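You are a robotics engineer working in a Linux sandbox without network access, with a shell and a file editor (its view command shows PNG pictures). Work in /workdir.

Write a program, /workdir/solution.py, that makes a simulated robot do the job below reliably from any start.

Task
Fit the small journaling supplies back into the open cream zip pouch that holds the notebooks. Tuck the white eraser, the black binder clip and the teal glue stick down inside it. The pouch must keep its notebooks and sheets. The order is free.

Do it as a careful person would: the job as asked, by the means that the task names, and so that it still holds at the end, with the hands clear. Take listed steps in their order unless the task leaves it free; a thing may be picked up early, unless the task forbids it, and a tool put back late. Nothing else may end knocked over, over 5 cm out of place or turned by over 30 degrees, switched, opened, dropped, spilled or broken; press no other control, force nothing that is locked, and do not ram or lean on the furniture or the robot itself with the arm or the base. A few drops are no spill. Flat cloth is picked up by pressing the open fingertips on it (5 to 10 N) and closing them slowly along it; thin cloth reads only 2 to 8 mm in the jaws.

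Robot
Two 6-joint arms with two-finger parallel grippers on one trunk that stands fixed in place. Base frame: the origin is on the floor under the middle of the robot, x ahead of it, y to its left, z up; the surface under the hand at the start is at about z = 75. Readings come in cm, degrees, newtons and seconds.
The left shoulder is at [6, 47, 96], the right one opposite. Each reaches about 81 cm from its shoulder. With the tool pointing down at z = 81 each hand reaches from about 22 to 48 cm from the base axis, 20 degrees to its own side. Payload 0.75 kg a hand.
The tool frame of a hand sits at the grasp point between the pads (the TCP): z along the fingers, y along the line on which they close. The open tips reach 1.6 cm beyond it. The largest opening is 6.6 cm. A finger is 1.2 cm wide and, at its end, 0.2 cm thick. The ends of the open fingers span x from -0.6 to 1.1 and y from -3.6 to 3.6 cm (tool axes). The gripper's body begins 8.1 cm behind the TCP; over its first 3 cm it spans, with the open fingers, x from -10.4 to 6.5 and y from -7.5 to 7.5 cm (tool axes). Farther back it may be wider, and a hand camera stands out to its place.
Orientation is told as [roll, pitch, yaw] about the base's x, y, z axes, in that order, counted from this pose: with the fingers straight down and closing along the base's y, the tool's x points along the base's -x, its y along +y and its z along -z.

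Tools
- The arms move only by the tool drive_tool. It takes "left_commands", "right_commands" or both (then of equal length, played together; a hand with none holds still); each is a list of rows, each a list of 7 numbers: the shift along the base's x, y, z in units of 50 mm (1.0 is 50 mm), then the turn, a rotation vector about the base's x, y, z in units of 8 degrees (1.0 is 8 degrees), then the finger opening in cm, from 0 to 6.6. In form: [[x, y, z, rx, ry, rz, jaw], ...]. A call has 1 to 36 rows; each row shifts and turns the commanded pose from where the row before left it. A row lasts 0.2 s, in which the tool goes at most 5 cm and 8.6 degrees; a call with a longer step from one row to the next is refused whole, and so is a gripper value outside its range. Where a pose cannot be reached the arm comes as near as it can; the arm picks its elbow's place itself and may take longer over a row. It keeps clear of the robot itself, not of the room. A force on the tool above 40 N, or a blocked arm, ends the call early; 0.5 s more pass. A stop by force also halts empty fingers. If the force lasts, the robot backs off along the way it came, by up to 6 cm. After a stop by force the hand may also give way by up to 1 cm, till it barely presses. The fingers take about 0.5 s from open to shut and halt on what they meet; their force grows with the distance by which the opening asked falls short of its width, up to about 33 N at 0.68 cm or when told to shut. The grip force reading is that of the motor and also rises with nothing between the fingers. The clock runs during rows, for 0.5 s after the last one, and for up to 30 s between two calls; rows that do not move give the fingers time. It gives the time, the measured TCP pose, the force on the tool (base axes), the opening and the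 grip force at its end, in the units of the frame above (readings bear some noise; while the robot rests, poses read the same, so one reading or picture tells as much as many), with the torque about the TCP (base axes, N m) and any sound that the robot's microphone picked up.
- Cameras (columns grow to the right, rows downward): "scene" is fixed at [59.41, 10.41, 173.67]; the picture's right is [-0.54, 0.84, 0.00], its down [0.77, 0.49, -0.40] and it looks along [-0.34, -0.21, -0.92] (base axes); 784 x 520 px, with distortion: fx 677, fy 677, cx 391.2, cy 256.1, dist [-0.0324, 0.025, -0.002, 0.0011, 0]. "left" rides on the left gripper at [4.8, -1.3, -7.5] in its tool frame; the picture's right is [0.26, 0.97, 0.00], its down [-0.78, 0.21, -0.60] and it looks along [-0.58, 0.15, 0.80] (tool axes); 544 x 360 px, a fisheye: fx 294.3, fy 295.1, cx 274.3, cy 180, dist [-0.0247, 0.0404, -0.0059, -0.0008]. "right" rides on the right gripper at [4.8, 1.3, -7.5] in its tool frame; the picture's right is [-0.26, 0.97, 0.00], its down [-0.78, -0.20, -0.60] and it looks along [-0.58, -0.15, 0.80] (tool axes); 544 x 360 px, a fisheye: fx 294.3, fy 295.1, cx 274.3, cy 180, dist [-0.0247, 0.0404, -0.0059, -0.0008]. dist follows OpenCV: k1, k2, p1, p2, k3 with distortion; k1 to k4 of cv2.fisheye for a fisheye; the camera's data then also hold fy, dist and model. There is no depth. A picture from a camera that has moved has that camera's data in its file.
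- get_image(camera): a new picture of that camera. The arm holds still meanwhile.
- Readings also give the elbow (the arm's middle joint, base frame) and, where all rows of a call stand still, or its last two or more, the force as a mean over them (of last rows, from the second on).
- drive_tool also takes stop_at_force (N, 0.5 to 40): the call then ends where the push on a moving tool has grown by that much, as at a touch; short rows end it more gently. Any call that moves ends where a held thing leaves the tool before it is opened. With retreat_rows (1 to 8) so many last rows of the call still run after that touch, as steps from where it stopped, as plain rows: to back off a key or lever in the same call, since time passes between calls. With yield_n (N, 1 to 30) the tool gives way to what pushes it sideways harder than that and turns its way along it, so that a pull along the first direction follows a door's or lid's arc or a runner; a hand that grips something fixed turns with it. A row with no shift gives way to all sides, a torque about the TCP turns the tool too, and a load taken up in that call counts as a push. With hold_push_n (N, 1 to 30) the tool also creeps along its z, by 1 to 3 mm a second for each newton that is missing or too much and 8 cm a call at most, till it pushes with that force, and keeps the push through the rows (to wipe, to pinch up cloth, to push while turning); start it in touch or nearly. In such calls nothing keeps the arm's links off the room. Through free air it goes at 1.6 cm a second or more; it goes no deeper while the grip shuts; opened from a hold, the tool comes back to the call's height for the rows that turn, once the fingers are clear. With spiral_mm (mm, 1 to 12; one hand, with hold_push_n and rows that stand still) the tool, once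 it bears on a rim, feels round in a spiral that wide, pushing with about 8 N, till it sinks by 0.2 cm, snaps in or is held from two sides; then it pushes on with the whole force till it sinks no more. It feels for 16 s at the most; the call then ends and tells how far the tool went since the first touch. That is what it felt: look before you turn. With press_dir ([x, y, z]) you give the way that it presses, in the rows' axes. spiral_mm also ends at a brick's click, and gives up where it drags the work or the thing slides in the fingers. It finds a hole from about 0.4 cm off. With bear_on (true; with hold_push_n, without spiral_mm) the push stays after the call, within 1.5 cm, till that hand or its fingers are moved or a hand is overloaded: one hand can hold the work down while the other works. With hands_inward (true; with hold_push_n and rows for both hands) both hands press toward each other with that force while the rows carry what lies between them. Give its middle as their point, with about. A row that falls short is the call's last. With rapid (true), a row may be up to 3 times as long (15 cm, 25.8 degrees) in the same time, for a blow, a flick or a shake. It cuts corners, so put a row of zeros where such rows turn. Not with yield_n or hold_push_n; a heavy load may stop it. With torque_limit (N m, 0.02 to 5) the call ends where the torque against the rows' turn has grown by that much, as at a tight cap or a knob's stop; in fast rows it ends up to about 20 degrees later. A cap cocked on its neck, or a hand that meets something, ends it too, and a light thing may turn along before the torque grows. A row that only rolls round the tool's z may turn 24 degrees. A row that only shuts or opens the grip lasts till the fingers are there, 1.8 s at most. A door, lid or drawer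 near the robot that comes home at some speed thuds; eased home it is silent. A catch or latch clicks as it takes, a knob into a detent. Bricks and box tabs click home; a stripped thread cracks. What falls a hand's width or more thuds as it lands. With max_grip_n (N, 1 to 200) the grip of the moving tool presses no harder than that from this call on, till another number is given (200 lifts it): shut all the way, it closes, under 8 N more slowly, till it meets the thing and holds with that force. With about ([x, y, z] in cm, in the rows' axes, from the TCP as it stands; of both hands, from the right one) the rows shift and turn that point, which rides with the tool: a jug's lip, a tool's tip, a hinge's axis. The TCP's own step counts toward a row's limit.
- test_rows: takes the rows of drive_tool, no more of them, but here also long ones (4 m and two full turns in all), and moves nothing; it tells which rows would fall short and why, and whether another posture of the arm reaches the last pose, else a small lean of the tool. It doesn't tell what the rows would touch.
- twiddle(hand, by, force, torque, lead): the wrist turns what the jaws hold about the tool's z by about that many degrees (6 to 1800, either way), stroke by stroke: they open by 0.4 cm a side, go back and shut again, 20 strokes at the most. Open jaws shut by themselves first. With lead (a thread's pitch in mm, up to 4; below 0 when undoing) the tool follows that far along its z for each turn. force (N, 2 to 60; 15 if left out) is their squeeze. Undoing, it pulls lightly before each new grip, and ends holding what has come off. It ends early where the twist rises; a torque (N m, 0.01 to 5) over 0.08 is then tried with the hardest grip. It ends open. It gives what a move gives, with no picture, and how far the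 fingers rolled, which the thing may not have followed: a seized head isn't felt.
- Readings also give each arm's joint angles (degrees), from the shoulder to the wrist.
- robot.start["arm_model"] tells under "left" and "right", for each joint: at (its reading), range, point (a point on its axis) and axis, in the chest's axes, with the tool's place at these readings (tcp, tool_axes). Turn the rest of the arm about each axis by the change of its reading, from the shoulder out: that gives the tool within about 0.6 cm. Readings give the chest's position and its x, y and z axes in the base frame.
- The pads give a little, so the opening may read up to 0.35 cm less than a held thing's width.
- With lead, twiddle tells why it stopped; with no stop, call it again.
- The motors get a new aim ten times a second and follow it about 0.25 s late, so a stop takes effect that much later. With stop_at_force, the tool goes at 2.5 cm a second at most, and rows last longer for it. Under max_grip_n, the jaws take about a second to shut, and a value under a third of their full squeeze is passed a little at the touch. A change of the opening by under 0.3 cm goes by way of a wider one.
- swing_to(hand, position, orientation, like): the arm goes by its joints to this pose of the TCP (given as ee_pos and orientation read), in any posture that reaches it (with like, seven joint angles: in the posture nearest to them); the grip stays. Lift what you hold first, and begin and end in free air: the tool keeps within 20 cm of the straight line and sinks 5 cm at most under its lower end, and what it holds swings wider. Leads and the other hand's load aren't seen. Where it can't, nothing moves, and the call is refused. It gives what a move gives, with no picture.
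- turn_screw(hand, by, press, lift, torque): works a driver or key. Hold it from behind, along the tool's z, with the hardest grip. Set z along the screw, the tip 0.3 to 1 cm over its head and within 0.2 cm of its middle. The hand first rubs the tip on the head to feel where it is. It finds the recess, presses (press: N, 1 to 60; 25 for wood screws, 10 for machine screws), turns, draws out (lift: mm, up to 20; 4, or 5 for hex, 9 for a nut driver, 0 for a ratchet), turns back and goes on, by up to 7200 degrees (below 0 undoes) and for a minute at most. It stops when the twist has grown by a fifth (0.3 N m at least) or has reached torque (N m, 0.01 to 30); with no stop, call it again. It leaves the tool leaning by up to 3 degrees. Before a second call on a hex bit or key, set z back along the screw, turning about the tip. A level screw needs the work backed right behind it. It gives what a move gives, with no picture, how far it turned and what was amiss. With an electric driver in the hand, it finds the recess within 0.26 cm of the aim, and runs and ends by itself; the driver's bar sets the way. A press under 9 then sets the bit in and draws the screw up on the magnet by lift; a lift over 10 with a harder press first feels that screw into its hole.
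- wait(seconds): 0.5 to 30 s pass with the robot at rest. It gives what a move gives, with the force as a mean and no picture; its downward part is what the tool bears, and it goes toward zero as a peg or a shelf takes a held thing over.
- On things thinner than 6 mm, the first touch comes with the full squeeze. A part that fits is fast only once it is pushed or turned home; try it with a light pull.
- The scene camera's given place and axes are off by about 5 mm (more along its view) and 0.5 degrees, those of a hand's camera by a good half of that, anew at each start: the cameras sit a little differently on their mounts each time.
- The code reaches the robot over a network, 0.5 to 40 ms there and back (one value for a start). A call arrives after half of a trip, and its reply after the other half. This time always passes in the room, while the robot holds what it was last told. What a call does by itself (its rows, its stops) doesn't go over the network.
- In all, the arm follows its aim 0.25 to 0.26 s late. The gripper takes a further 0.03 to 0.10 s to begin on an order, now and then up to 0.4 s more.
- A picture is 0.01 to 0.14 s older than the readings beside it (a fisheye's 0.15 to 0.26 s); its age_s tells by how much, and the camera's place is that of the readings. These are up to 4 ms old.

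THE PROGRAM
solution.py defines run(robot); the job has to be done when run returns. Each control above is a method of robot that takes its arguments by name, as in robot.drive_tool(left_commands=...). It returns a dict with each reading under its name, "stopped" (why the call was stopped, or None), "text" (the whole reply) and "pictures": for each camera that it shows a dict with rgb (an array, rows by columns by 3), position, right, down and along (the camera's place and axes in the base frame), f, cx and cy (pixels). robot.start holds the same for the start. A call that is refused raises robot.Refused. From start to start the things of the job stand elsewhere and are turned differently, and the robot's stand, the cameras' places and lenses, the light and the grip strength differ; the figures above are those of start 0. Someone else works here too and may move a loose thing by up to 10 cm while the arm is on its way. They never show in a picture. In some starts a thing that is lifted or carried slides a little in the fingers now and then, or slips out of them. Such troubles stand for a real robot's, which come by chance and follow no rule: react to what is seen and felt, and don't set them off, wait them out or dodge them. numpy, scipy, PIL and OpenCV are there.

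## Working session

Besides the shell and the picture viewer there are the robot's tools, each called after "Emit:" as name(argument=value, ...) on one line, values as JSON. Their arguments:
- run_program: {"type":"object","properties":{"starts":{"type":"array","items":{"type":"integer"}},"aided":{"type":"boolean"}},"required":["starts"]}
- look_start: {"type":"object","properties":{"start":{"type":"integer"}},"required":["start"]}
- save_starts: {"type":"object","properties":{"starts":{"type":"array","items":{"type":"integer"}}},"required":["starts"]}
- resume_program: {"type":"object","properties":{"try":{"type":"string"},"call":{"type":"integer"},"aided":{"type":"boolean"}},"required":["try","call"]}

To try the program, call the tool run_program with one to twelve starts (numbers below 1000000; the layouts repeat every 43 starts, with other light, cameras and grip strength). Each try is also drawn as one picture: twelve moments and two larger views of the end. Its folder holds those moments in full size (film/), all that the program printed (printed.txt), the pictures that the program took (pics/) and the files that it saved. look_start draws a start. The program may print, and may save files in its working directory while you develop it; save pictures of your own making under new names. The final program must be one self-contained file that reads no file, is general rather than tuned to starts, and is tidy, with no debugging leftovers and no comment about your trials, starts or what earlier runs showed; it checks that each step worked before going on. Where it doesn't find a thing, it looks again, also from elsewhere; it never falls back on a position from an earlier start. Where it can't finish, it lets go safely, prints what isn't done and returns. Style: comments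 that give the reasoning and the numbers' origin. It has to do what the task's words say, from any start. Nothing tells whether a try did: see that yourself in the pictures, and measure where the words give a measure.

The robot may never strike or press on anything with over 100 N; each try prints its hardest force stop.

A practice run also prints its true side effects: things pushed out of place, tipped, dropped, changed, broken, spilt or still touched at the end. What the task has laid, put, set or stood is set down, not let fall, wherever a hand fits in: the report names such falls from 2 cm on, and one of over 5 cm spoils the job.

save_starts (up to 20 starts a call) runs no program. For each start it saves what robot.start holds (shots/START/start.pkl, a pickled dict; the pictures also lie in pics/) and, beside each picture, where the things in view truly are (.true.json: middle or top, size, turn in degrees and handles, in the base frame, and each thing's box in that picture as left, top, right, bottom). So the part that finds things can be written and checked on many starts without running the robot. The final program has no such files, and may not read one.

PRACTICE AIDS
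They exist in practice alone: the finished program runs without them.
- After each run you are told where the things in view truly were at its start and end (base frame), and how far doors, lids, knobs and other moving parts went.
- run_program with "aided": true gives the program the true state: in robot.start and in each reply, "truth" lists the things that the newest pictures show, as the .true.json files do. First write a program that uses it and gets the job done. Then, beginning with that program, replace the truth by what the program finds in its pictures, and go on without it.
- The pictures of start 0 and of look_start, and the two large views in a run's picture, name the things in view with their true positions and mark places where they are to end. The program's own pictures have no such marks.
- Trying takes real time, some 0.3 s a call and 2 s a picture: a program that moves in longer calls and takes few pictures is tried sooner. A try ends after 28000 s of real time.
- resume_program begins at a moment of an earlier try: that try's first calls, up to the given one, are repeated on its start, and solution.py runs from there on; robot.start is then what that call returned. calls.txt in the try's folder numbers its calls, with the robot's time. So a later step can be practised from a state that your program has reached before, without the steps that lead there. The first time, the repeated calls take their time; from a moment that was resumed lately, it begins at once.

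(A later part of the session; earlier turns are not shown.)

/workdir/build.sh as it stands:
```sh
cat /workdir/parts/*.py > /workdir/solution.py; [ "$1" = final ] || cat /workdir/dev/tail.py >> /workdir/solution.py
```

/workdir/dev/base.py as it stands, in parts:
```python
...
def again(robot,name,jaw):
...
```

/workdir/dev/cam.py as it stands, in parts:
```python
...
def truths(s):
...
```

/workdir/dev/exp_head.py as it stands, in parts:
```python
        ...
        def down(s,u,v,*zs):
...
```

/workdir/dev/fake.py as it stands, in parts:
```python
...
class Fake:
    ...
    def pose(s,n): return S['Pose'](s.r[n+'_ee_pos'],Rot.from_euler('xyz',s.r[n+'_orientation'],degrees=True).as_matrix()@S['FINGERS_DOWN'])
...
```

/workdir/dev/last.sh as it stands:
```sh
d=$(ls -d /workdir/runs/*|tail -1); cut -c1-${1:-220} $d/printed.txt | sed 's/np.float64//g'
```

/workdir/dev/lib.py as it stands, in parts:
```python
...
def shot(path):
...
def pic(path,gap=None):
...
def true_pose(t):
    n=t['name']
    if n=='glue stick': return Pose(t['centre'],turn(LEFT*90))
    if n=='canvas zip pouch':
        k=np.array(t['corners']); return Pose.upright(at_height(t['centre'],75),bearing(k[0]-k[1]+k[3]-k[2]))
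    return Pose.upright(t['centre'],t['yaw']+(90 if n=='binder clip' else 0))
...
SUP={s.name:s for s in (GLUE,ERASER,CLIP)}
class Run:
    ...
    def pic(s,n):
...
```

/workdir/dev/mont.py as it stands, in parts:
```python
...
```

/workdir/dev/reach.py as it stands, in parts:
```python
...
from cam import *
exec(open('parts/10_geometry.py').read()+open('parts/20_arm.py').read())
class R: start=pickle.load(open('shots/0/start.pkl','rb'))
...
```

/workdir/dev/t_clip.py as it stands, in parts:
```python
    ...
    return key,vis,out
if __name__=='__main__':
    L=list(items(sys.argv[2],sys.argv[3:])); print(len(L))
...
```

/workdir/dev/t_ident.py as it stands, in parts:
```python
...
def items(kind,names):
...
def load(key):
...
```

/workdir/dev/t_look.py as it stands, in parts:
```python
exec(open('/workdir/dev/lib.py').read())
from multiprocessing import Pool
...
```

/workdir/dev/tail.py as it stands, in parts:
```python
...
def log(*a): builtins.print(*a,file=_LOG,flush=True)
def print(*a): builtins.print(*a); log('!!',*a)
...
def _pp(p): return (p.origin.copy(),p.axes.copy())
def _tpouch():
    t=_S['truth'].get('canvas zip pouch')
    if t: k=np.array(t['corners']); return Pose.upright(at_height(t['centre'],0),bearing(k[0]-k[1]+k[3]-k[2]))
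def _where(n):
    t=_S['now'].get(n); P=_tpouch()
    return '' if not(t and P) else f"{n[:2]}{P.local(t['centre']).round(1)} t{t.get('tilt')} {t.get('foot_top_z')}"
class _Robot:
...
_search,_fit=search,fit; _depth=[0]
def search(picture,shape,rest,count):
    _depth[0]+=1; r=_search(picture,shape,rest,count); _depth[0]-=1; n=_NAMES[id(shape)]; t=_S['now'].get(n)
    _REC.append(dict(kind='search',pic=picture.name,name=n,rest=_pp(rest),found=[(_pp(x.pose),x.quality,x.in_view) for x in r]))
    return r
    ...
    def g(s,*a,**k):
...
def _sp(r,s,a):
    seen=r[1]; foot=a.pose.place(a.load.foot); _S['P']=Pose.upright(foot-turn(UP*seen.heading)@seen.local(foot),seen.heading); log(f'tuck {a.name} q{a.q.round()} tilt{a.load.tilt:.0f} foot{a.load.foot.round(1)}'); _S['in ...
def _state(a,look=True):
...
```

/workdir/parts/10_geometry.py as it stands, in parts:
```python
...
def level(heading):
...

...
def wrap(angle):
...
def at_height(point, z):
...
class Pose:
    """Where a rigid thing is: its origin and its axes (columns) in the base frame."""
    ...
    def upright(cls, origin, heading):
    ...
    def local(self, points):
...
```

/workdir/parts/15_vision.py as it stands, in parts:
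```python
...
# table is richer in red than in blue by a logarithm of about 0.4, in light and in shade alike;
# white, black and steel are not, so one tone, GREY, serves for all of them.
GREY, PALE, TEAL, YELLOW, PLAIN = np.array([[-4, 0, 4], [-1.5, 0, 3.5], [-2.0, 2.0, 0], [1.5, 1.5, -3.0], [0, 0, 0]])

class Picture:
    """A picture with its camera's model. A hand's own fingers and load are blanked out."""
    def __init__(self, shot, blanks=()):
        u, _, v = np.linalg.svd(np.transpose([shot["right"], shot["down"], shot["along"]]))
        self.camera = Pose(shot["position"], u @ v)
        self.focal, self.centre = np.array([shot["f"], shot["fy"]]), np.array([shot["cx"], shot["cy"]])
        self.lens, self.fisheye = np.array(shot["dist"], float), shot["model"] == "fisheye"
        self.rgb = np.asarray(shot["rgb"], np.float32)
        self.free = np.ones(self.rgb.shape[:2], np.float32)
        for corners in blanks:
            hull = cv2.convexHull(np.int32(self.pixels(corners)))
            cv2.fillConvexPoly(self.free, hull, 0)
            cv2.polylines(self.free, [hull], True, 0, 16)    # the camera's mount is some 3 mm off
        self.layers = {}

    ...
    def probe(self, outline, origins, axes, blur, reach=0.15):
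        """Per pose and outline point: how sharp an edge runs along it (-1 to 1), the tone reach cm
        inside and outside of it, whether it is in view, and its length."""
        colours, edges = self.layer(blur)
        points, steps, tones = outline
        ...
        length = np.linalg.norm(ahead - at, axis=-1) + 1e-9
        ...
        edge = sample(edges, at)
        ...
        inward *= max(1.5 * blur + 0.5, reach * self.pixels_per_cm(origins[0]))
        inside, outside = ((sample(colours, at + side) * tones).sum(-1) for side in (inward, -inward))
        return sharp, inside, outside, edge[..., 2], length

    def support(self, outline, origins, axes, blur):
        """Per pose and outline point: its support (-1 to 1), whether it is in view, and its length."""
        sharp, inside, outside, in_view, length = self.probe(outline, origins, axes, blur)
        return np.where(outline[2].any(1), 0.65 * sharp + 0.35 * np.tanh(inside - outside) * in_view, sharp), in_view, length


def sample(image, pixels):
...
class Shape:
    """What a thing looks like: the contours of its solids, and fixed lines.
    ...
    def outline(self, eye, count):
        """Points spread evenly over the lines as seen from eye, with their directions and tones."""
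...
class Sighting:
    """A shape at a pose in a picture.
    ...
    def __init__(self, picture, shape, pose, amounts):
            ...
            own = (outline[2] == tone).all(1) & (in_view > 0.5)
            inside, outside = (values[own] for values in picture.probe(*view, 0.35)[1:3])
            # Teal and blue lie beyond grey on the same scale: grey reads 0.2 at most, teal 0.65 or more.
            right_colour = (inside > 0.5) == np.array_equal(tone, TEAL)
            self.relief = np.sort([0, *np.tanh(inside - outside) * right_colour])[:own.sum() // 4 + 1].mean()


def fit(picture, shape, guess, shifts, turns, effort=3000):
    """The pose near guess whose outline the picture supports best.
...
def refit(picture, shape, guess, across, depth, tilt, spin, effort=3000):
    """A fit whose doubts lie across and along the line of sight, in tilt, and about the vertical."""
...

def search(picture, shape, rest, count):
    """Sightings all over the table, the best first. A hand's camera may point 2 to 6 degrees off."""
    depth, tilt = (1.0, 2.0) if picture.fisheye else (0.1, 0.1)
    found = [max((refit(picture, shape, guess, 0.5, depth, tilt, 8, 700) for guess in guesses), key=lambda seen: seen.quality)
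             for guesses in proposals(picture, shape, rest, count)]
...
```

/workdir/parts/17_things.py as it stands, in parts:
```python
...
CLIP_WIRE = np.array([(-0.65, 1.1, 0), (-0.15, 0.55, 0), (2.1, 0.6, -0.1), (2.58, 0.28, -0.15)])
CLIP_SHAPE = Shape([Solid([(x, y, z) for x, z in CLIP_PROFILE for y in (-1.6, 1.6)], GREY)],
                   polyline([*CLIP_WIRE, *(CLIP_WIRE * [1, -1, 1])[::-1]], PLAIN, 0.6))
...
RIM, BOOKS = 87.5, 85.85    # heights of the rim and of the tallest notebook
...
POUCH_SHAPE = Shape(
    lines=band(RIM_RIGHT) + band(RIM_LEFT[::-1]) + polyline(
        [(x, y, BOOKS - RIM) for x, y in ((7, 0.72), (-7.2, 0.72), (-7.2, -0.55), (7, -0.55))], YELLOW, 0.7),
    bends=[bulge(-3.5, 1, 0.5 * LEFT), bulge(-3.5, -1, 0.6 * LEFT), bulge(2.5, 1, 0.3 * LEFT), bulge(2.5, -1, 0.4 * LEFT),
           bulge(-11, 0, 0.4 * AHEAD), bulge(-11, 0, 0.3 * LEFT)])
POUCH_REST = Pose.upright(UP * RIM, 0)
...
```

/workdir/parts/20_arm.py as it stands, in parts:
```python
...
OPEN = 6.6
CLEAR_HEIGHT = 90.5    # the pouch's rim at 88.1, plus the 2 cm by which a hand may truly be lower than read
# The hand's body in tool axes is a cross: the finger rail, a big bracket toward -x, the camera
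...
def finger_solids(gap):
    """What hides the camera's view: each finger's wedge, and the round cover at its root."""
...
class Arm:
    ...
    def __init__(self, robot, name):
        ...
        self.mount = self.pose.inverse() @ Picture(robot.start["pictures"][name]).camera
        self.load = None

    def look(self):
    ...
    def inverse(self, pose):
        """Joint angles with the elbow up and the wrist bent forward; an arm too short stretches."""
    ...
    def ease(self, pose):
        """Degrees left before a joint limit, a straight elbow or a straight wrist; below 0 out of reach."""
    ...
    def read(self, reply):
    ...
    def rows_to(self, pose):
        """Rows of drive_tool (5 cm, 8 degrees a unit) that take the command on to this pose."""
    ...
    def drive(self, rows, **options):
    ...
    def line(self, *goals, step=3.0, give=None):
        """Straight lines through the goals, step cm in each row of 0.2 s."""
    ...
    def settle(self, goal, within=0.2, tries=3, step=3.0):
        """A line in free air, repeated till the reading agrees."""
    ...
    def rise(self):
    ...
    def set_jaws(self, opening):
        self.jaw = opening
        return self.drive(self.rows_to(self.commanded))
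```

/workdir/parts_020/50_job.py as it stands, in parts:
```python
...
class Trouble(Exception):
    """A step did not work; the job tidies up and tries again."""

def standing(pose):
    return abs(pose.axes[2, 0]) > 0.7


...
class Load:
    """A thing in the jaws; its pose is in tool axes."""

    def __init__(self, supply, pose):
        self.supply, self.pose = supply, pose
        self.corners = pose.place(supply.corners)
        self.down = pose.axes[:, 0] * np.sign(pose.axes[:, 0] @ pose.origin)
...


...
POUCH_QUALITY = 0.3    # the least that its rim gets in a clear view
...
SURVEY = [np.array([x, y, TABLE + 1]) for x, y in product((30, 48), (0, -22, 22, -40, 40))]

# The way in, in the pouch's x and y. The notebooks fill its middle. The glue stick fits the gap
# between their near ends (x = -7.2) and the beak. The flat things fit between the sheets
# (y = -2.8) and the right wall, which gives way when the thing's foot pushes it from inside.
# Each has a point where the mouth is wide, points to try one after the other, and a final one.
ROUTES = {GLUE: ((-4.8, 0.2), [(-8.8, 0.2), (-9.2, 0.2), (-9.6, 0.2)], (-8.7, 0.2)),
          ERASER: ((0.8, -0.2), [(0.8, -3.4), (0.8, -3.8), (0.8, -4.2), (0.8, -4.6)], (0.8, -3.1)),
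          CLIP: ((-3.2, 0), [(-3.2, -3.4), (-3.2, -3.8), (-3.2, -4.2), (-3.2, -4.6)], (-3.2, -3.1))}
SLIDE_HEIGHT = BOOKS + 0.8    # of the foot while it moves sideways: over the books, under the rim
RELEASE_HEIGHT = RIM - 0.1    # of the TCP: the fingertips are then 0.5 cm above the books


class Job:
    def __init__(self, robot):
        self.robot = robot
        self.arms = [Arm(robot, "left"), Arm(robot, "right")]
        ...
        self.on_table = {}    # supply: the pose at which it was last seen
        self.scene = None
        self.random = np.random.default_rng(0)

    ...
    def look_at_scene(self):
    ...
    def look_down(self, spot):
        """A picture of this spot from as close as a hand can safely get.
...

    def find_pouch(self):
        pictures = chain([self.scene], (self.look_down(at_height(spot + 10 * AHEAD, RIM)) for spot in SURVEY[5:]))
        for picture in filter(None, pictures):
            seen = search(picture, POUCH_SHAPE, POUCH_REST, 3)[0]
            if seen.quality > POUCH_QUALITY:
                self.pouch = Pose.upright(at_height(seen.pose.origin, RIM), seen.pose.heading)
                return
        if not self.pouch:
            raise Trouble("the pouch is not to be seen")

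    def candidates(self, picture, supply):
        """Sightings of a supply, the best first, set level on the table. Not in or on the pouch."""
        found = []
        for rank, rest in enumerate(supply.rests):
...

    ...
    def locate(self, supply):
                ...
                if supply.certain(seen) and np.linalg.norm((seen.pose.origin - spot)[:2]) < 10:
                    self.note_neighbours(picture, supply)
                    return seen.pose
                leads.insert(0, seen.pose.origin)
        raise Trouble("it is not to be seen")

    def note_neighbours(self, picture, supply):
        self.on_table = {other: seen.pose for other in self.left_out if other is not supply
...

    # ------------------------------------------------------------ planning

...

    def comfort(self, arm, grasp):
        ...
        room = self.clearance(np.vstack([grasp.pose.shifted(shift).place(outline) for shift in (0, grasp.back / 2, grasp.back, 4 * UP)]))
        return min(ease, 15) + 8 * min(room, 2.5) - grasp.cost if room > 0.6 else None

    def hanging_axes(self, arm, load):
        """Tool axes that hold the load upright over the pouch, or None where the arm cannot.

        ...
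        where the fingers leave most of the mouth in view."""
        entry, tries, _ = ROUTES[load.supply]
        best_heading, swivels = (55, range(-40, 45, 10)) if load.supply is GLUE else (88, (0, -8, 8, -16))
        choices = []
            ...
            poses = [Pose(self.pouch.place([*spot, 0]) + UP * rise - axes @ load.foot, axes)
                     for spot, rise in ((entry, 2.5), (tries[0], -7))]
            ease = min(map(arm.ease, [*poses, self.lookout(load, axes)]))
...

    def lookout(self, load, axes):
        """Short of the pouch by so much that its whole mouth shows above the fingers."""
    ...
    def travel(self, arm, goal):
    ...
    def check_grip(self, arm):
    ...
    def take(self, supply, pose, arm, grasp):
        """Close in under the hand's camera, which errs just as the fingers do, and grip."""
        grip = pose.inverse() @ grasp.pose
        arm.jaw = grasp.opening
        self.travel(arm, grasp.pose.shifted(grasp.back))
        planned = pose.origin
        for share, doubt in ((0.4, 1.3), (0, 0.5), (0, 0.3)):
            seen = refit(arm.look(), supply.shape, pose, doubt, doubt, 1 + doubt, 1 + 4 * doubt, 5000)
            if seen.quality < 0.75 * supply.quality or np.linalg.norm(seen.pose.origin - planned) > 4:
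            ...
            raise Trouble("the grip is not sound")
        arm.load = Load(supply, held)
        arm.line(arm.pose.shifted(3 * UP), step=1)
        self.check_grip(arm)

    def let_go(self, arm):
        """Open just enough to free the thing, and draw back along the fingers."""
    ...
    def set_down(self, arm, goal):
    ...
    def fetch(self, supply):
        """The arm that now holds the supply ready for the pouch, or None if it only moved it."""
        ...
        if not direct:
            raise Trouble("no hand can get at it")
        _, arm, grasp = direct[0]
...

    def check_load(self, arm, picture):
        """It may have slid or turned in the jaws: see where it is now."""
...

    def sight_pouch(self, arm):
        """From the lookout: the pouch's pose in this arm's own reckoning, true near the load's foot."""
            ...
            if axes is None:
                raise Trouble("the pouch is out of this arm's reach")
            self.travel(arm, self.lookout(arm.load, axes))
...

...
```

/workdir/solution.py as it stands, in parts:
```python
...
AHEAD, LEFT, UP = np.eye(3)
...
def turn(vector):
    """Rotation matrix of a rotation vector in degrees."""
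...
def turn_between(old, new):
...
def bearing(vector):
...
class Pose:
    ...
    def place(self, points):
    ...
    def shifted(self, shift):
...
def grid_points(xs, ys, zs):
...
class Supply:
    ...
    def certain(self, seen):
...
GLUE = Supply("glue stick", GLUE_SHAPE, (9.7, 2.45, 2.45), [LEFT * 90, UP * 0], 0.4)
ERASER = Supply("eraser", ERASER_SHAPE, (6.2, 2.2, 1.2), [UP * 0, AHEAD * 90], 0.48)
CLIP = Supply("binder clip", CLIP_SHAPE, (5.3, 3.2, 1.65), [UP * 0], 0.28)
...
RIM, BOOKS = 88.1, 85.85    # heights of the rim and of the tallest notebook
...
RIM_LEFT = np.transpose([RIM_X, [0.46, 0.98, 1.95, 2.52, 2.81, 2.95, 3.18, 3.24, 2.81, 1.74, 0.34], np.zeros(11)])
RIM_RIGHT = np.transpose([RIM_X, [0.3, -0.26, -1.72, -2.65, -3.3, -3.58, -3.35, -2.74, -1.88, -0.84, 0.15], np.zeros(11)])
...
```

View /workdir/view/m.png

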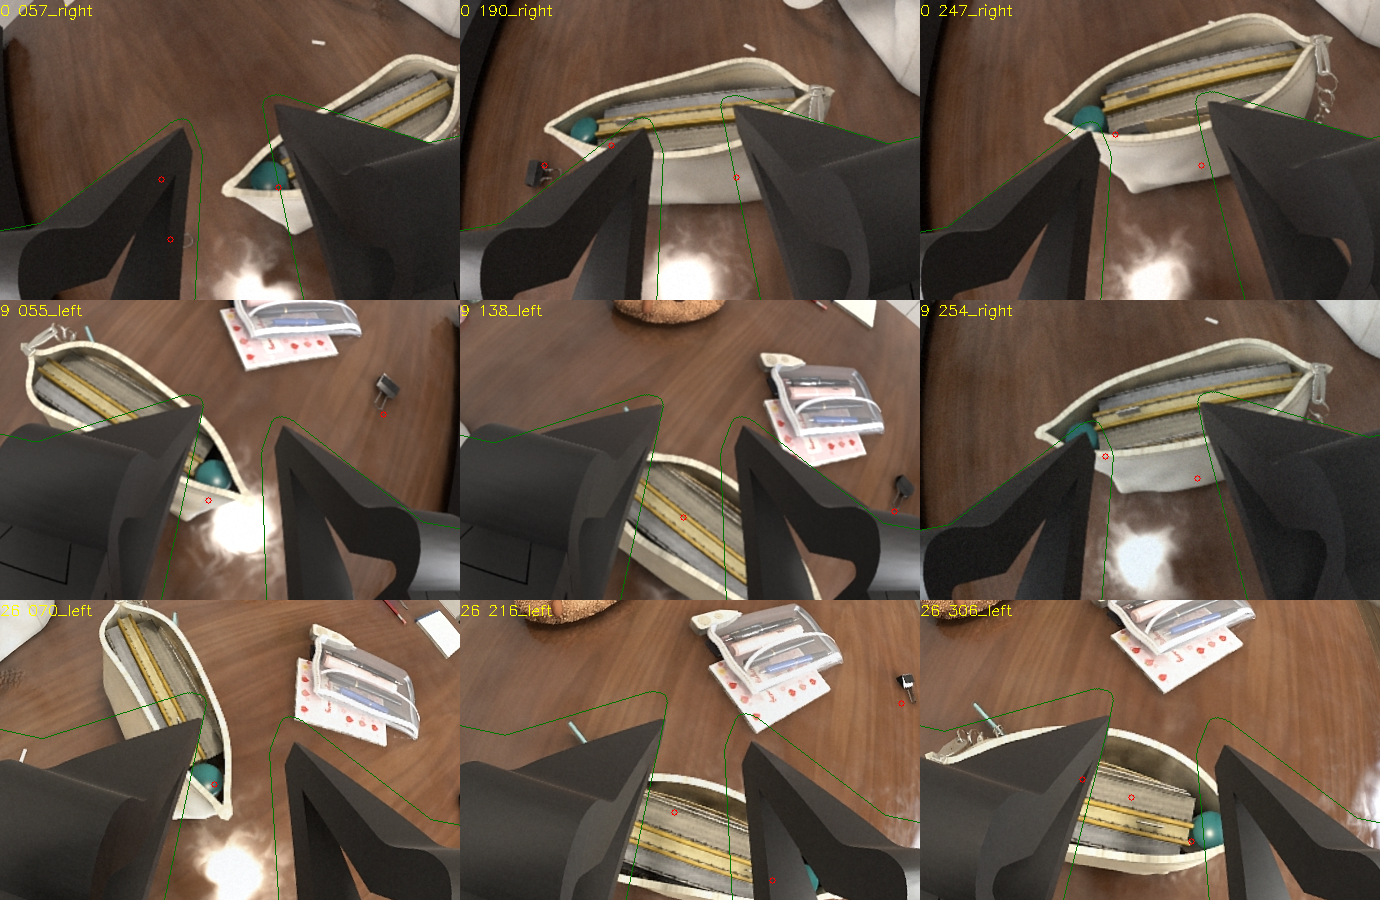

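```bash
cd /workdir && python - <<'E'
def sub(p,*pairs):
    s=open(p).read()
    for a,b in pairs:
        assert s.count(a)==1,(p,a,s.count(a))
        s=s.replace(a,b)
    open(p,'w').write(s)
sub('parts/15_vision.py',
('''# white, black and steel are not, so one tone, GREY, serves for all of them.
GREY, PALE, TEAL, YELLOW, PLAIN = np.array([[-4, 0, 4], [-1.5, 0, 3.5], [-2.0, 2.0, 0], [1.5, 1.5, -3.0], [0, 0, 0]])''',
'''# white, black and steel are not. Glossy black mirrors the wood, so its darkness has to count too.
GREY, BLACK, PALE = np.array([[-4, 0, 4], [-4.5, -0.5, 3.5], [-1.5, 0, 3.5]])
TEAL, YELLOW, PLAIN = np.array([[-2, 2, 0], [1.5, 1.5, -3], [0, 0, 0]])'''),
('''        """Per pose and outline point: how sharp an edge runs along it (-1 to 1), the tone reach cm
        inside and outside of it, whether it is in view, and its length."""''',
'''        """Per pose and outline point: how sharp an edge runs along it and how well the tone steps
        across it (both -1 to 1), the colour reach cm inside, whether it is in view, and its length."""'''),
('''        inside, outside = ((sample(colours, at + side) * tones).sum(-1) for side in (inward, -inward))
        return sharp, inside, outside, edge[..., 2], length''',
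'''        inside, outside = sample(colours, at + inward), sample(colours, at - inward)
        return sharp, np.tanh(((inside - outside) * tones).sum(-1)), inside, edge[..., 2], length'''),
('''        sharp, inside, outside, in_view, length = self.probe(outline, origins, axes, blur)
        return np.where(outline[2].any(1), 0.65 * sharp + 0.35 * np.tanh(inside - outside) * in_view, sharp), in_view, length''',
'''        sharp, contrast, _, in_view, length = self.probe(outline, origins, axes, blur)
        return np.where(outline[2].any(1), 0.65 * sharp + 0.35 * contrast * in_view, sharp), in_view, length'''),
('''            inside, outside = (values[own] for values in picture.probe(*view, 0.35)[1:3])
            # Teal and blue lie beyond grey on the same scale: grey reads 0.2 at most, teal 0.65 or more.
            right_colour = (inside > 0.5) == np.array_equal(tone, TEAL)
            self.relief = np.sort([0, *np.tanh(inside - outside) * right_colour])[:own.sum() // 4 + 1].mean()''',
'''            contrast, colours = (values[own] for values in picture.probe(*view, 0.35)[1:3])
            # Teal stands out from wood as grey does. On its own scale it reads 0.65 or more, grey 0.2 at most.
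            right_colour = (colours @ TEAL > 0.5) == np.array_equal(tone, TEAL)
            self.relief = np.sort([0, *contrast * right_colour])[:own.sum() // 4 + 1].mean()'''))
sub('parts/17_things.py',("for y in (-1.6, 1.6)], GREY)]","for y in (-1.6, 1.6)], BLACK)]"))
sub('parts/20_arm.py',
("CLEAR_HEIGHT = 90.5    # the pouch's rim at 88.1, plus the 2 cm by which a hand may truly be lower than read",
 "CLEAR_HEIGHT = RIM + 3    # a hand may truly be 2 cm lower than read"),
('''        self.jaw = opening
        return self.drive(self.rows_to(self.commanded))''',
'''        """A stop by force halts the fingers too, so the order is given again."""
        self.jaw = opening
        return any(self.drive(self.rows_to(self.commanded)) for _ in range(3))'''))
E
cat > dev/t_pscene.py <<'E'
exec(open('/workdir/dev/lib.py').read())
from multiprocessing import Pool
cv2.setNumThreads(1)
RIGID=Shape(lines=POUCH_SHAPE.lines)
def err(x,TP): return (*TP.local(x.pose.origin)[:2].round(1),round(wrap(x.pose.heading-TP.heading),1),round(x.quality,2))
def first(k):
    P=Picture(shot(f'/workdir/shots/{k}/pics/000_scene')); TP=true_pose(truths(k)['canvas zip pouch'])
    f=search(P,POUCH_SHAPE,POUCH_REST,3); x=f[0]
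    y=refit(P,POUCH_SHAPE,x.pose@Pose.upright([-1,0,0],180),.7,.1,.1,3)
    return err(x,TP)+(round(y.quality,2),round(f[1].quality,2))
def later(a):
    n,k,t=a; P=Run(n).pic(k); TP=true_pose(t); g=Pose(at_height(TP.origin,RIM),TP.axes)
    rng=np.random.default_rng(len(k)+int(k[:3])); m=Pose.upright(g.origin+level(rng.uniform(0,360))*8,g.heading+rng.uniform(-15,15))
    return n,k,err(refit(P,POUCH_SHAPE,g,.4,.1,.1,2),TP),err(refit(P,POUCH_SHAPE,m,.4,.1,.1,2),TP)[-1],err(search(P,POUCH_SHAPE,POUCH_REST,3)[0],TP)
if __name__=='__main__':
    L=[]
    for n in ('019_start0','019_start3','020_start0','020_start5','020_start9','020_start26'):
        r=Run(n); S=[(n,k,p['truth']['canvas zip pouch']) for k,p in r.pics.items() if 'scene' in k]; S=[(n,k,S[0][2]) for n,k,t in S]; L+=[S[len(S)//2],S[-2],S[-1]]
    with Pool(2) as p:
        E=np.array(p.map(first,range(60))); print(np.percentile(E,[0,5,50,95,100],axis=0).round(2)); print('min margin',(E[:,3]-E[:,4]).min())
        for r in p.map(later,L): print(str(r).replace('np.float64','').replace('np.float32','').replace('(','').replace(')',' |').replace(' |,',','))
E
time OMP_NUM_THREADS=1 python dev/t_pscene.py
```

```text
[[-1.3  -1.6  -1.2   0.24  0.18  0.11]
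 [-0.9  -0.9  -0.91  0.51  0.3   0.14]
 [ 0.1   0.05  0.    0.57  0.38  0.19]
 [ 1.1   1.2   0.9   0.62  0.43  0.26]
 [ 1.6   1.8   2.1   0.62  0.44  0.39]]
min margin 0.06
'019_start0', '263_scene', -0.1, -0.1, -0.1, -0.0 |, 0.0, -5.6, -19.1, 66.6, 0.22 | | |
'019_start0', '673_scene', -0.2, -0.1, 0.6, -0.01 |, -0.0, -5.5, -19.0, 67.3, 0.23 | | |
'019_start0', '743_scene', -0.3, -0.1, 0.4, -0.0 |, -0.01, -5.5, -19.1, 66.9, 0.23 | | |
'019_start3', '258_scene', -0.6, -1.6, -0.1, 0.54 |, 0.11, -0.1, -1.9, 1.2, 0.46 | | |
'019_start3', '533_scene', 0.1, -1.2, 0.4, 0.47 |, 0.06, 0.4, -1.9, 6.0, 0.44 | | |
'019_start3', '586_scene', -0.6, -1.6, 0.2, 0.54 |, 0.05, 0.1, -1.9, 3.6, 0.44 | | |
'020_start0', '120_scene', -0.9, -0.3, 0.1, 0.52 |, 0.1, 0.3, -0.3, 0.2, 0.42 | | |
'020_start0', '192_scene', -0.9, -0.2, 0.1, 0.59 |, 0.08, 0.0, -0.3, 5.3, 0.42 | | |
'020_start0', '249_scene', -1.1, -0.3, 1.5, 0.55 |, 0.12, -1.1, -0.7, 4.3, 0.48 | | |
'020_start5', '136_scene', 0.1, -0.9, -0.9, 0.5 |, 0.06, -0.9, -1.2, -174.2, 0.36 | | |
'020_start5', '171_scene', 0.0, -0.9, -0.7, 0.5 |, 0.11, 0.2, -1.0, -1.3, 0.48 | | |
'020_start5', '176_scene', 0.0, -0.9, -0.2, 0.5 |, -0.04, 0.1, -1.0, -0.9, 0.47 | | |
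'020_start9', '140_scene', 0.6, -0.6, 0.0, 0.54 |, -0.01, 0.8, -1.0, 1.8, 0.51 | | |
'020_start9', '192_scene', 0.6, -0.6, 0.2, 0.55 |, 0.17, 0.7, -0.9, 0.5, 0.53 | | |
'020_start9', '256_scene', 0.5, -0.6, 0.2, 0.51 |, 0.01, 0.9, -1.0, 1.2, 0.5 | | |
'020_start26', '149_scene', 0.5, 0.7, 0.6, 0.43 |, 0.04, 0.1, 1.3, -179.7, 0.31 | | |
'020_start26', '245_scene', 0.2, 0.4, 0.5, 0.47 |, 0.09, 0.3, 0.3, 2.0, 0.44 | | |
'020_start26', '308_scene', 0.2, 0.4, 0.8, 0.45 |, 0.02, 0.1, 0.4, 1.0, 0.44 | | |
real	1m1.069s
user	1m51.933s
sys	0m1.658s
```

```bash
cd /workdir && cat > dev/sub.py <<'E'
def sub(p,*pairs):
    s=open('/workdir/'+p).read()
    for a,b in pairs:
        assert s.count(a)==1,(p,a,s.count(a))
        s=s.replace(a,b)
    open('/workdir/'+p,'w').write(s)
def between(p,a,b,new):
    s=open('/workdir/'+p).read(); i=s.index(a); j=s.index(b,i) if b else len(s)
    open('/workdir/'+p,'w').write(s[:i]+new+s[j:])
E
python - <<'E'
exec(open('/workdir/dev/sub.py').read())
sub('parts/15_vision.py',("def search(picture, shape, rest, count):","def search(picture, shape, rest, count, effort=700):"),("tilt, 8, 700)","tilt, 8, effort)"))
J='parts/50_job.py'
sub(J,('''    def __init__(self, supply, pose):
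        self.supply, self.pose = supply, pose
''','''    def __init__(self, supply, pose):
        self.supply, self.pose = supply, pose
'''))
between(J,"# The way in, in the pouch's x and y.","class Job:",'''# The way in, in the pouch's x and y. The notebooks fill its middle. The glue stick fits the gap
# between their near ends (x = -7.2) and the beak. The flat things fit between the notebooks
# (y = -2.3) and the right wall, which gives way when the thing's foot pushes it from inside.
# Each route begins where the mouth is wide, and goes on until the foot no longer meets a book.
# The glue stick begins over a tab that stands 0.6 cm proud, so it takes one more step down.
ROUTES = {GLUE: [(x, 0.2) for x in (-4.8, -7.1, -8.8, -9.2, -9.6)],
          ERASER: [(0.8, y) for y in (-0.6, -3.4, -3.8, -4.2, -4.6)],
          CLIP: [(-3.2, y) for y in (-0.6, -3.4, -3.8, -4.2, -4.6)]}
# A foot 1.3 cm above the books would pass over the rim and go down outside, so it hops low.
HOP = 0.35
RELEASE_HEIGHT = RIM + 0.5    # of the TCP: the fingertips are then 0.5 cm above the books


''')
sub(J,('''        self.scene = None
''','''        self.failed_grasps = []
        self.scene = None
'''))
between(J,"    def find_pouch(self):","    def candidates(",'''    def find_pouch(self):
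        pictures = chain([self.scene], (self.look_down(at_height(spot + 10 * AHEAD, RIM)) for spot in SURVEY[5:]))
        for picture in filter(None, pictures):
            found = search(picture, POUCH_SHAPE, POUCH_REST, 2, 3000)
            if self.pouch:
                found.append(refit(picture, POUCH_SHAPE, self.pouch, 0.5, 0.1, 0.1, 2))
            seen = max(found, key=lambda seen: seen.quality)
            if seen.quality > POUCH_QUALITY:
                self.pouch = Pose.upright(at_height(seen.pose.origin, RIM), seen.pose.heading)
                return
        raise Trouble("the pouch is not to be seen")

''')
sub(J,('''                    self.note_neighbours(picture, supply)
                    return seen.pose
''','''                    self.on_table = {other: self.sharpened(other, near.pose) for other in self.left_out if other is not supply
                                     for near in self.candidates(picture, other)[:1] if other.certain(near)}
                    return self.sharpened(supply, seen.pose)
'''))
between(J,"    def note_neighbours(","    # ------------------------------------------------------------ planning",'''    def sharpened(self, supply, pose):
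        """A hand's camera places a thing up to 3 cm off; the scene camera, if it shows it, within 1 cm."""
        seen = fit(self.scene, supply.shape, pose, np.diag([1.4, 1.4, 0.1]), [3 * UP])
        return Pose(at_height(seen.pose.origin, pose.origin[2]), pose.axes) if supply.certain(seen) else pose

''')
sub(J,('''        return min(ease, 15) + 8 * min(room, 2.5) - grasp.cost if room > 0.6 else None
''','''        # From one side the window's glare may hide a thing that shows well from another.
        failures = sum(np.linalg.norm(failed.origin - grasp.pose.origin) < 3
                       and np.linalg.norm(turn_between(failed.axes, grasp.pose.axes)) < 25 for failed in self.failed_grasps)
        return min(ease, 15) + 8 * min(room, 2.5) - grasp.cost - 13 * failures if room > 0.6 else None
'''),
('''        entry, tries, _ = ROUTES[load.supply]
''','''        route = ROUTES[load.supply]
'''),("((entry, 2.5), (tries[0], -7))]","((route[0], 3), (route[2], -6.5))]"),
('''        grip = pose.inverse() @ grasp.pose
''','''        grip = pose.inverse() @ grasp.pose
        self.failed_grasps.append(grasp.pose)    # until the jaws hold it
'''),("((0.4, 1.3), (0, 0.5), (0, 0.3))","((0.4, 1.5), (0, 0.5), (0, 0.3))"),("1 + 4 * doubt, 5000)","1 + 4 * doubt, 6000)"),
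('''        arm.load = Load(supply, held)
''','''        arm.load, arm.source = Load(supply, held), arm.pose
        self.failed_grasps.pop()
'''))
between(J,"    def sight_pouch(",None,'''    def better_view(self, arm, picture, pouch):
        """The hand's pose, a little shifted, from which the most of the rim shows."""
        room = cv2.distanceTransform(np.pad(np.uint8(picture.free[1:-1, 1:-1]), 1), cv2.DIST_L2, 3)
        shifts = grid_points(range(-6, 7), range(-6, 7), (0, 2))
        pixels = picture.pixels(pouch.place([*RIM_LEFT, *RIM_RIGHT]) - shifts[:, None])
        merits = np.minimum(sample(room, pixels) / 10, 1).mean(1) - 0.015 * np.linalg.norm(shifts, axis=1)
        poses = (arm.pose.shifted(shift) for shift in shifts[np.argsort(-merits)])
        return next((pose for pose in poses if arm.ease(pose) > 0), arm.pose)

    def sight_pouch(self, arm):
        """The tool's axes for the way in, and the pouch's pose in this arm's own reckoning."""
        for _ in range(3):
            axes = self.hanging_axes(arm, arm.load)
            if axes is None:
                raise Trouble("the pouch is out of this arm's reach")
            self.travel(arm, self.lookout(arm.load, axes))
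            picture = arm.look()
            self.check_load(arm, picture)
            seen = refit(picture, POUCH_SHAPE, self.pouch, 1.3, 0.8, 2.5, 2.5, 8000)
            if seen.in_view < 0.9:
                arm.line(self.better_view(arm, picture, seen.pose), step=2)
                seen = refit(arm.look(), POUCH_SHAPE, seen.pose, 0.6, 0.6, 2, 2, 8000)
            if seen.quality > POUCH_QUALITY and seen.in_view > 0.6:
                # The tilt of the seen pouch is the arm's error. Level it about the foot, whose place in it is known.
                foot, heading = arm.pose.place(arm.load.foot), seen.pose.heading
                return axes, Pose.upright(foot - turn(UP * heading) @ seen.pose.local(foot), heading)
            self.look_at_scene()
            self.find_pouch()
        raise Trouble("the pouch does not show clearly")

    def tuck(self, arm):
        """Walk the load's foot over the tops of the books until it sinks in beside them."""
        route = ROUTES[arm.load.supply]
        axes, pouch = self.sight_pouch(arm)

        def foot_at(spot, height):
            return Pose(at_height(pouch.place([*spot, 0]), height) - axes @ arm.load.foot, axes)

        def foot_height():
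            return arm.pose.place(arm.load.foot)[2]

        rim = pouch.origin[2]
        arm.line(foot_at(route[0], rim + 3), foot_at(route[0], rim + 0.8), step=1.5)
        self.check_load(arm, arm.look())
        # One picture tells the height only to 1.5 cm, so the foot feels for the top of the books.
        if arm.line(foot_at(route[0], rim + BOOKS - RIM - 2.5), step=0.35, give=0.65):
            raise Trouble("the notebooks are not to be felt")
        books = foot_height()
        for last, spot in zip(route, route[1:]):
            self.check_grip(arm)
            books = min(books, foot_height())
            height = min(foot_height(), books + 0.25) + HOP
            arm.settle(foot_at(last, height), step=0.6)
            arm.settle(foot_at(spot, height), within=0.3, tries=2, step=0.5)
            if arm.line(foot_at(spot, books - 2.3), step=0.4, give=0.7):
                break
        else:
            arm.line(foot_at(route[-1], books + HOP), foot_at(route[0], books + 1), step=0.5)
            raise Trouble("it finds no gap")
        arm.line(foot_at(spot, books + RELEASE_HEIGHT - BOOKS + (axes @ arm.load.foot)[2]), step=0.6, give=1.2)
        self.let_go(arm)

    def recover(self):
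        for arm in self.arms:
            if not arm.load and arm.jaw < OPEN:
                arm.set_jaws(min(OPEN, max(arm.jaw, arm.gap + 1.5)))
            arm.rise()

    def stow(self, supply):
        """Try up to six times; then put back whatever is still held."""
        hopeless = 0
        for _ in range(6):
            try:
                arm = next((arm for arm in self.arms if arm.load), None) or self.fetch(supply)
                if arm:
                    self.tuck(arm)
                    self.left_out.remove(supply)
                    return
            except (Trouble, self.robot.Refused) as trouble:
                print(f"{supply.name}: {trouble}")
                self.recover()
                hopeless += isinstance(trouble, Impasse)
                if hopeless == 2:
                    break
        for arm in self.arms:
            if arm.load:
                self.set_down(arm, arm.source)


def run(robot):
    job = Job(robot)
    # The glue stick goes first: once the others have pushed the notebooks about, its gap squeezes it out.
    # What fails gets a second round, when the others are out of its way.
    for supply in [GLUE, ERASER, CLIP] * 2:
        if supply in job.left_out:
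            job.stow(supply)
    job.look_at_scene()
    names = ", ".join(supply.name for supply in job.left_out)
    print(f"Not in the pouch: {names}." if names else "All three are in the pouch.")
''')
sub(J,('''def standing(pose):''','''class Impasse(Trouble):
    """Trouble that another try is unlikely to cure."""


def standing(pose):'''),('Trouble("no hand can get at it")','Impasse("no hand can get at it")'),('Trouble("it is not to be seen")','Impasse("it is not to be seen")'),
('Trouble("the pouch is out of this arm','Impasse("the pouch is out of this arm'),('Trouble("the pouch is not to be seen")','Impasse("the pouch is not to be seen")'))
sub('parts/20_arm.py',("        self.load = None\n","        self.load = self.source = None    # what it holds, and the pose at which it took it\n"))
sub('dev/tail.py',("def search(picture,shape,rest,count):\n    _depth[0]+=1; r=_search(picture,shape,rest,count)","def search(picture,shape,rest,count,*a):\n    _depth[0]+=1; r=_search(picture,shape,rest,count,*a)"),
("seen=r[1]; foot=a.pose.place(a.load.foot); _S['P']=Pose.upright(foot-turn(UP*seen.heading)@seen.local(foot),seen.heading);","_S['P']=r[1];"),
("def _tpouch():\n    t=_S['truth'].get('canvas zip pouch')\n    if t: k=np.array(t['corners']); return Pose.upright(at_height(t['centre'],0),bearing(k[0]-k[1]+k[3]-k[2]))",
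 "def _tpouch():\n    t=_S['truth'].get('canvas zip pouch')\n    if t:\n        k=np.array(t['corners']); P=Pose.upright(at_height(t['centre'],0),bearing(k[0]-k[1]+k[3]-k[2]))\n        if 'TP' not in _S or np.linalg.norm(P.origin-_S['TP'].origin)>1.2: _S['TP']=P; log('  true pouch',P.origin.round(1),round(P.heading))\n        return _S['TP']"))
E
sh build.sh && python -m pyflakes solution.py 2>/dev/null | head; sed -i 's/f=search(P,POUCH_SHAPE,POUCH_REST,3)/f=search(P,POUCH_SHAPE,POUCH_REST,2,3000)/; s/err(search(P,POUCH_SHAPE,POUCH_REST,3)\[0\],TP)/err(search(P,POUCH_SHAPE,POUCH_REST,2,3000)[0],TP)/' dev/t_pscene.py; OMP_NUM_THREADS=1 python dev/t_pscene.py | cut -c1-110; cat dev/fake.py | head -50
```

```text
[[-1.3  -1.6  -1.2   0.24  0.18  0.09]
 [-0.81 -0.8  -0.71  0.51  0.32  0.11]
 [ 0.2   0.    0.    0.58  0.38  0.18]
 [ 1.1   1.2   0.81  0.63  0.43  0.26]
 [ 1.6   1.9   3.    0.64  0.45  0.4 ]]
min margin 0.06
'019_start0', '263_scene', -0.1, -0.1, -0.1, -0.0 |, 0.0, -5.5, -19.0, 66.9, 0.24 | | |
'019_start0', '673_scene', -0.2, -0.1, 0.6, -0.01 |, -0.0, -5.3, -18.9, 68.5, 0.23 | | |
'019_start0', '743_scene', -0.3, -0.1, 0.4, -0.0 |, -0.01, -5.4, -19.0, 67.6, 0.23 | | |
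'019_start3', '258_scene', -0.6, -1.6, -0.1, 0.54 |, 0.11, -0.2, -1.9, 0.5, 0.52 | | |
'019_start3', '533_scene', 0.1, -1.2, 0.4, 0.47 |, 0.06, 0.0, -1.8, 1.4, 0.51 | | |
'019_start3', '586_scene', -0.6, -1.6, 0.2, 0.54 |, 0.05, -0.1, -1.8, 1.1, 0.52 | | |
'020_start0', '120_scene', -0.9, -0.3, 0.1, 0.52 |, 0.1, -0.7, -0.3, -0.2, 0.47 | | |
'020_start0', '192_scene', -0.9, -0.2, 0.1, 0.59 |, 0.08, -0.9, -0.3, 0.3, 0.58 | | |
'020_start0', '249_scene', -1.1, -0.3, 1.5, 0.55 |, 0.12, -1.2, -0.6, 4.9, 0.52 | | |
'020_start5', '136_scene', 0.1, -0.9, -0.9, 0.5 |, 0.06, 0.2, -0.9, -0.4, 0.49 | | |
'020_start5', '171_scene', 0.0, -0.9, -0.7, 0.5 |, 0.11, 0.2, -0.9, -0.6, 0.49 | | |
'020_start5', '176_scene', 0.0, -0.9, -0.2, 0.5 |, -0.04, 0.1, -0.9, -0.7, 0.5 | | |
'020_start9', '140_scene', 0.6, -0.6, 0.0, 0.54 |, -0.01, 0.7, -0.9, 0.4, 0.54 | | |
'020_start9', '192_scene', 0.6, -0.6, 0.2, 0.55 |, 0.17, 0.7, -0.9, 0.7, 0.54 | | |
'020_start9', '256_scene', 0.5, -0.6, 0.2, 0.51 |, 0.01, 0.7, -0.9, 0.5, 0.54 | | |
'020_start26', '149_scene', 0.5, 0.7, 0.6, 0.43 |, 0.04, 0.6, 0.8, -0.6, 0.42 | | |
'020_start26', '245_scene', 0.2, 0.4, 0.5, 0.47 |, 0.09, 0.3, 0.4, 0.8, 0.47 | | |
'020_start26', '308_scene', 0.2, 0.4, 0.8, 0.45 |, 0.02, 0.2, 0.4, 0.9, 0.46 | | |
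"dry run without physics: checks for crashes and unreachable rows"
import sys,pickle,json,runpy,copy,numpy as np,time
sys.path.insert(0,'/workdir/dev')
from cam import truths
S=runpy.run_path('/workdir/solution.py'); 
from scipy.spatial.transform import Rotation as Rot
S['Arm'].play=lambda s,p: np.zeros(6)
class Fake:
    class Refused(Exception): pass
    def __init__(s,k):
        s.start=pickle.load(open(f'/workdir/shots/{k}/start.pkl','rb')); s.T=truths(k); s.start['truth']=list(s.T.values()); s.r=dict(s.start); s.held={}; s.r['stopped']=None
    def pose(s,n): return S['Pose'](s.r[n+'_ee_pos'],Rot.from_euler('xyz',s.r[n+'_orientation'],degrees=True).as_matrix()@S['FINGERS_DOWN'])
    def drive_tool(s,**kw):
        s.r=dict(s.r)
        for n in ('left','right'):
            rows=kw.get(n+'_commands')
            if not rows: continue
            assert len(rows)<=36; p=s.pose(n); A=S['Arm'](s,n)
            for r in rows:
                r=np.array(r); assert np.linalg.norm(r[:3])<=1 and np.linalg.norm(r[3:6])<=8.6/8 and 0<=r[6]<=6.6
                p=S['Pose'](p.origin+5*r[:3],S['turn'](8*r[3:6])@p.axes)
                if A.ease(p)<-11: print('   HARD',n,A.inverse(p).round())
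            s.r[n+'_ee_pos']=list(p.origin); s.r[n+'_orientation']=list(Rot.from_matrix(p.axes@S['FINGERS_DOWN'].T).as_euler('xyz',degrees=True))
            if r[6]==0 and n not in s.held:
                m=min(('glue stick','eraser','binder clip'),key=lambda m:np.linalg.norm(np.array(s.T[m]['centre'])-p.origin)); t=s.T[m]
                s.held[n]=m,p.inverse()@S['Pose'].upright(t['centre'],t['yaw'])
            if n in s.held:
                m,rel=s.held[n]; q=p@rel; s.T[m]=dict(s.T[m],centre=list(q.origin),yaw=q.heading,foot_top_z=[q.origin[2]-max(s.T[m]['size'])/2,0])
                if r[6]>0: del s.held[n]
            s.r[n+'_finger_gap']=r[6] or 2.2
        s.r['time_s']=round(s.r['time_s']+.2*len(kw.get('left_commands') or kw['right_commands'])+.5,1)
        return s.r
    def get_image(s,camera): return {'truth':list(s.T.values())}
for k in sys.argv[1:]:
    t=time.time(); print('==',k)
    try: S['run'](Fake(int(k)))
    except Exception as e: import traceback; print('Error',repr(e),traceback.extract_tb(e.__traceback__)[-1].lineno)
    print('cpu',round(time.time()-t,1))
```

```bash
cd /workdir && cat > /tmp/s.py <<'E'
exec(open('/workdir/dev/lib.py').read())
class R:
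    def __init__(s,k): s.start=pickle.load(open(f'/workdir/shots/{k}/start.pkl','rb'))
ok={n:[] for n in SUP}
for k in range(0,43,2):
    J=Job(R(k)); T=truths(k); J.scene=Picture(J.robot.start['pictures']['scene'])
    for n,s in SUP.items():
        P=true_pose(T[n]); g=P.shifted(level(k*50)*2); x=J.sharpened(s,g); ok[n].append(round(float(np.linalg.norm(x.origin-P.origin)),1))
print(ok)
run=Run('020_start26'); J=Job(R(26))
for r in run.fits:
    if r['who']=='sight_pouch':
        a=J.arms[0]; p=run.pics[r['pic']]; a.pose=Pose(*p['tool']); L=(a.pose@Pose(*p['load'][1])).place(SUP[p['load'][0]].corners)
        P=Picture(shot(p['path']),[a.pose.place(x) for x in finger_solids(p['gap'])]+[L]); pouch=Pose(*r['pose']); b=J.better_view(a,P,pouch); d=b.origin-a.pose.origin
        print(d,[Sighting(P,POUCH_SHAPE,q,np.zeros(6)).in_view for q in (pouch,pouch.shifted(-d))])
E
OMP_NUM_THREADS=1 python /tmp/s.py
```

```text
{'glue stick': [1.1, 2.0, 0.8, 0.2, 0.7, 0.9, 1.0, 2.0, 0.5, 1.0, 0.7, 0.6, 1.4, 2.0, 0.7, 1.2, 0.6, 2.0, 1.0, 0.1, 0.7, 0.4], 'eraser': [2.0, 1.9, 2.0, 2.0, 2.0, 0.7, 1.0, 2.0, 0.6, 1.0, 0.8, 0.8, 1.5, 1.4, 0.6, 2.0, 2.0, 0.7, 2.0, 0.1, 2.0, 2.0], 'binder clip': [0.7, 2.0, 0.9, 2.0, 0.4, 2.0, 0.8, 2.0, 0.5, 1.0, 2.0, 2.0, 2.0, 1.8, 0.8, 2.0, 2.0, 2.0, 1.4, 2.0, 2.0, 0.4]}
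[-6.  6.  2.] [np.float32(0.5375), np.float32(1.0)]
[-3.  4.  0.] [np.float32(0.5474609), np.float32(1.0)]
[0. 1. 0.] [np.float32(0.98125), np.float32(1.0)]
```

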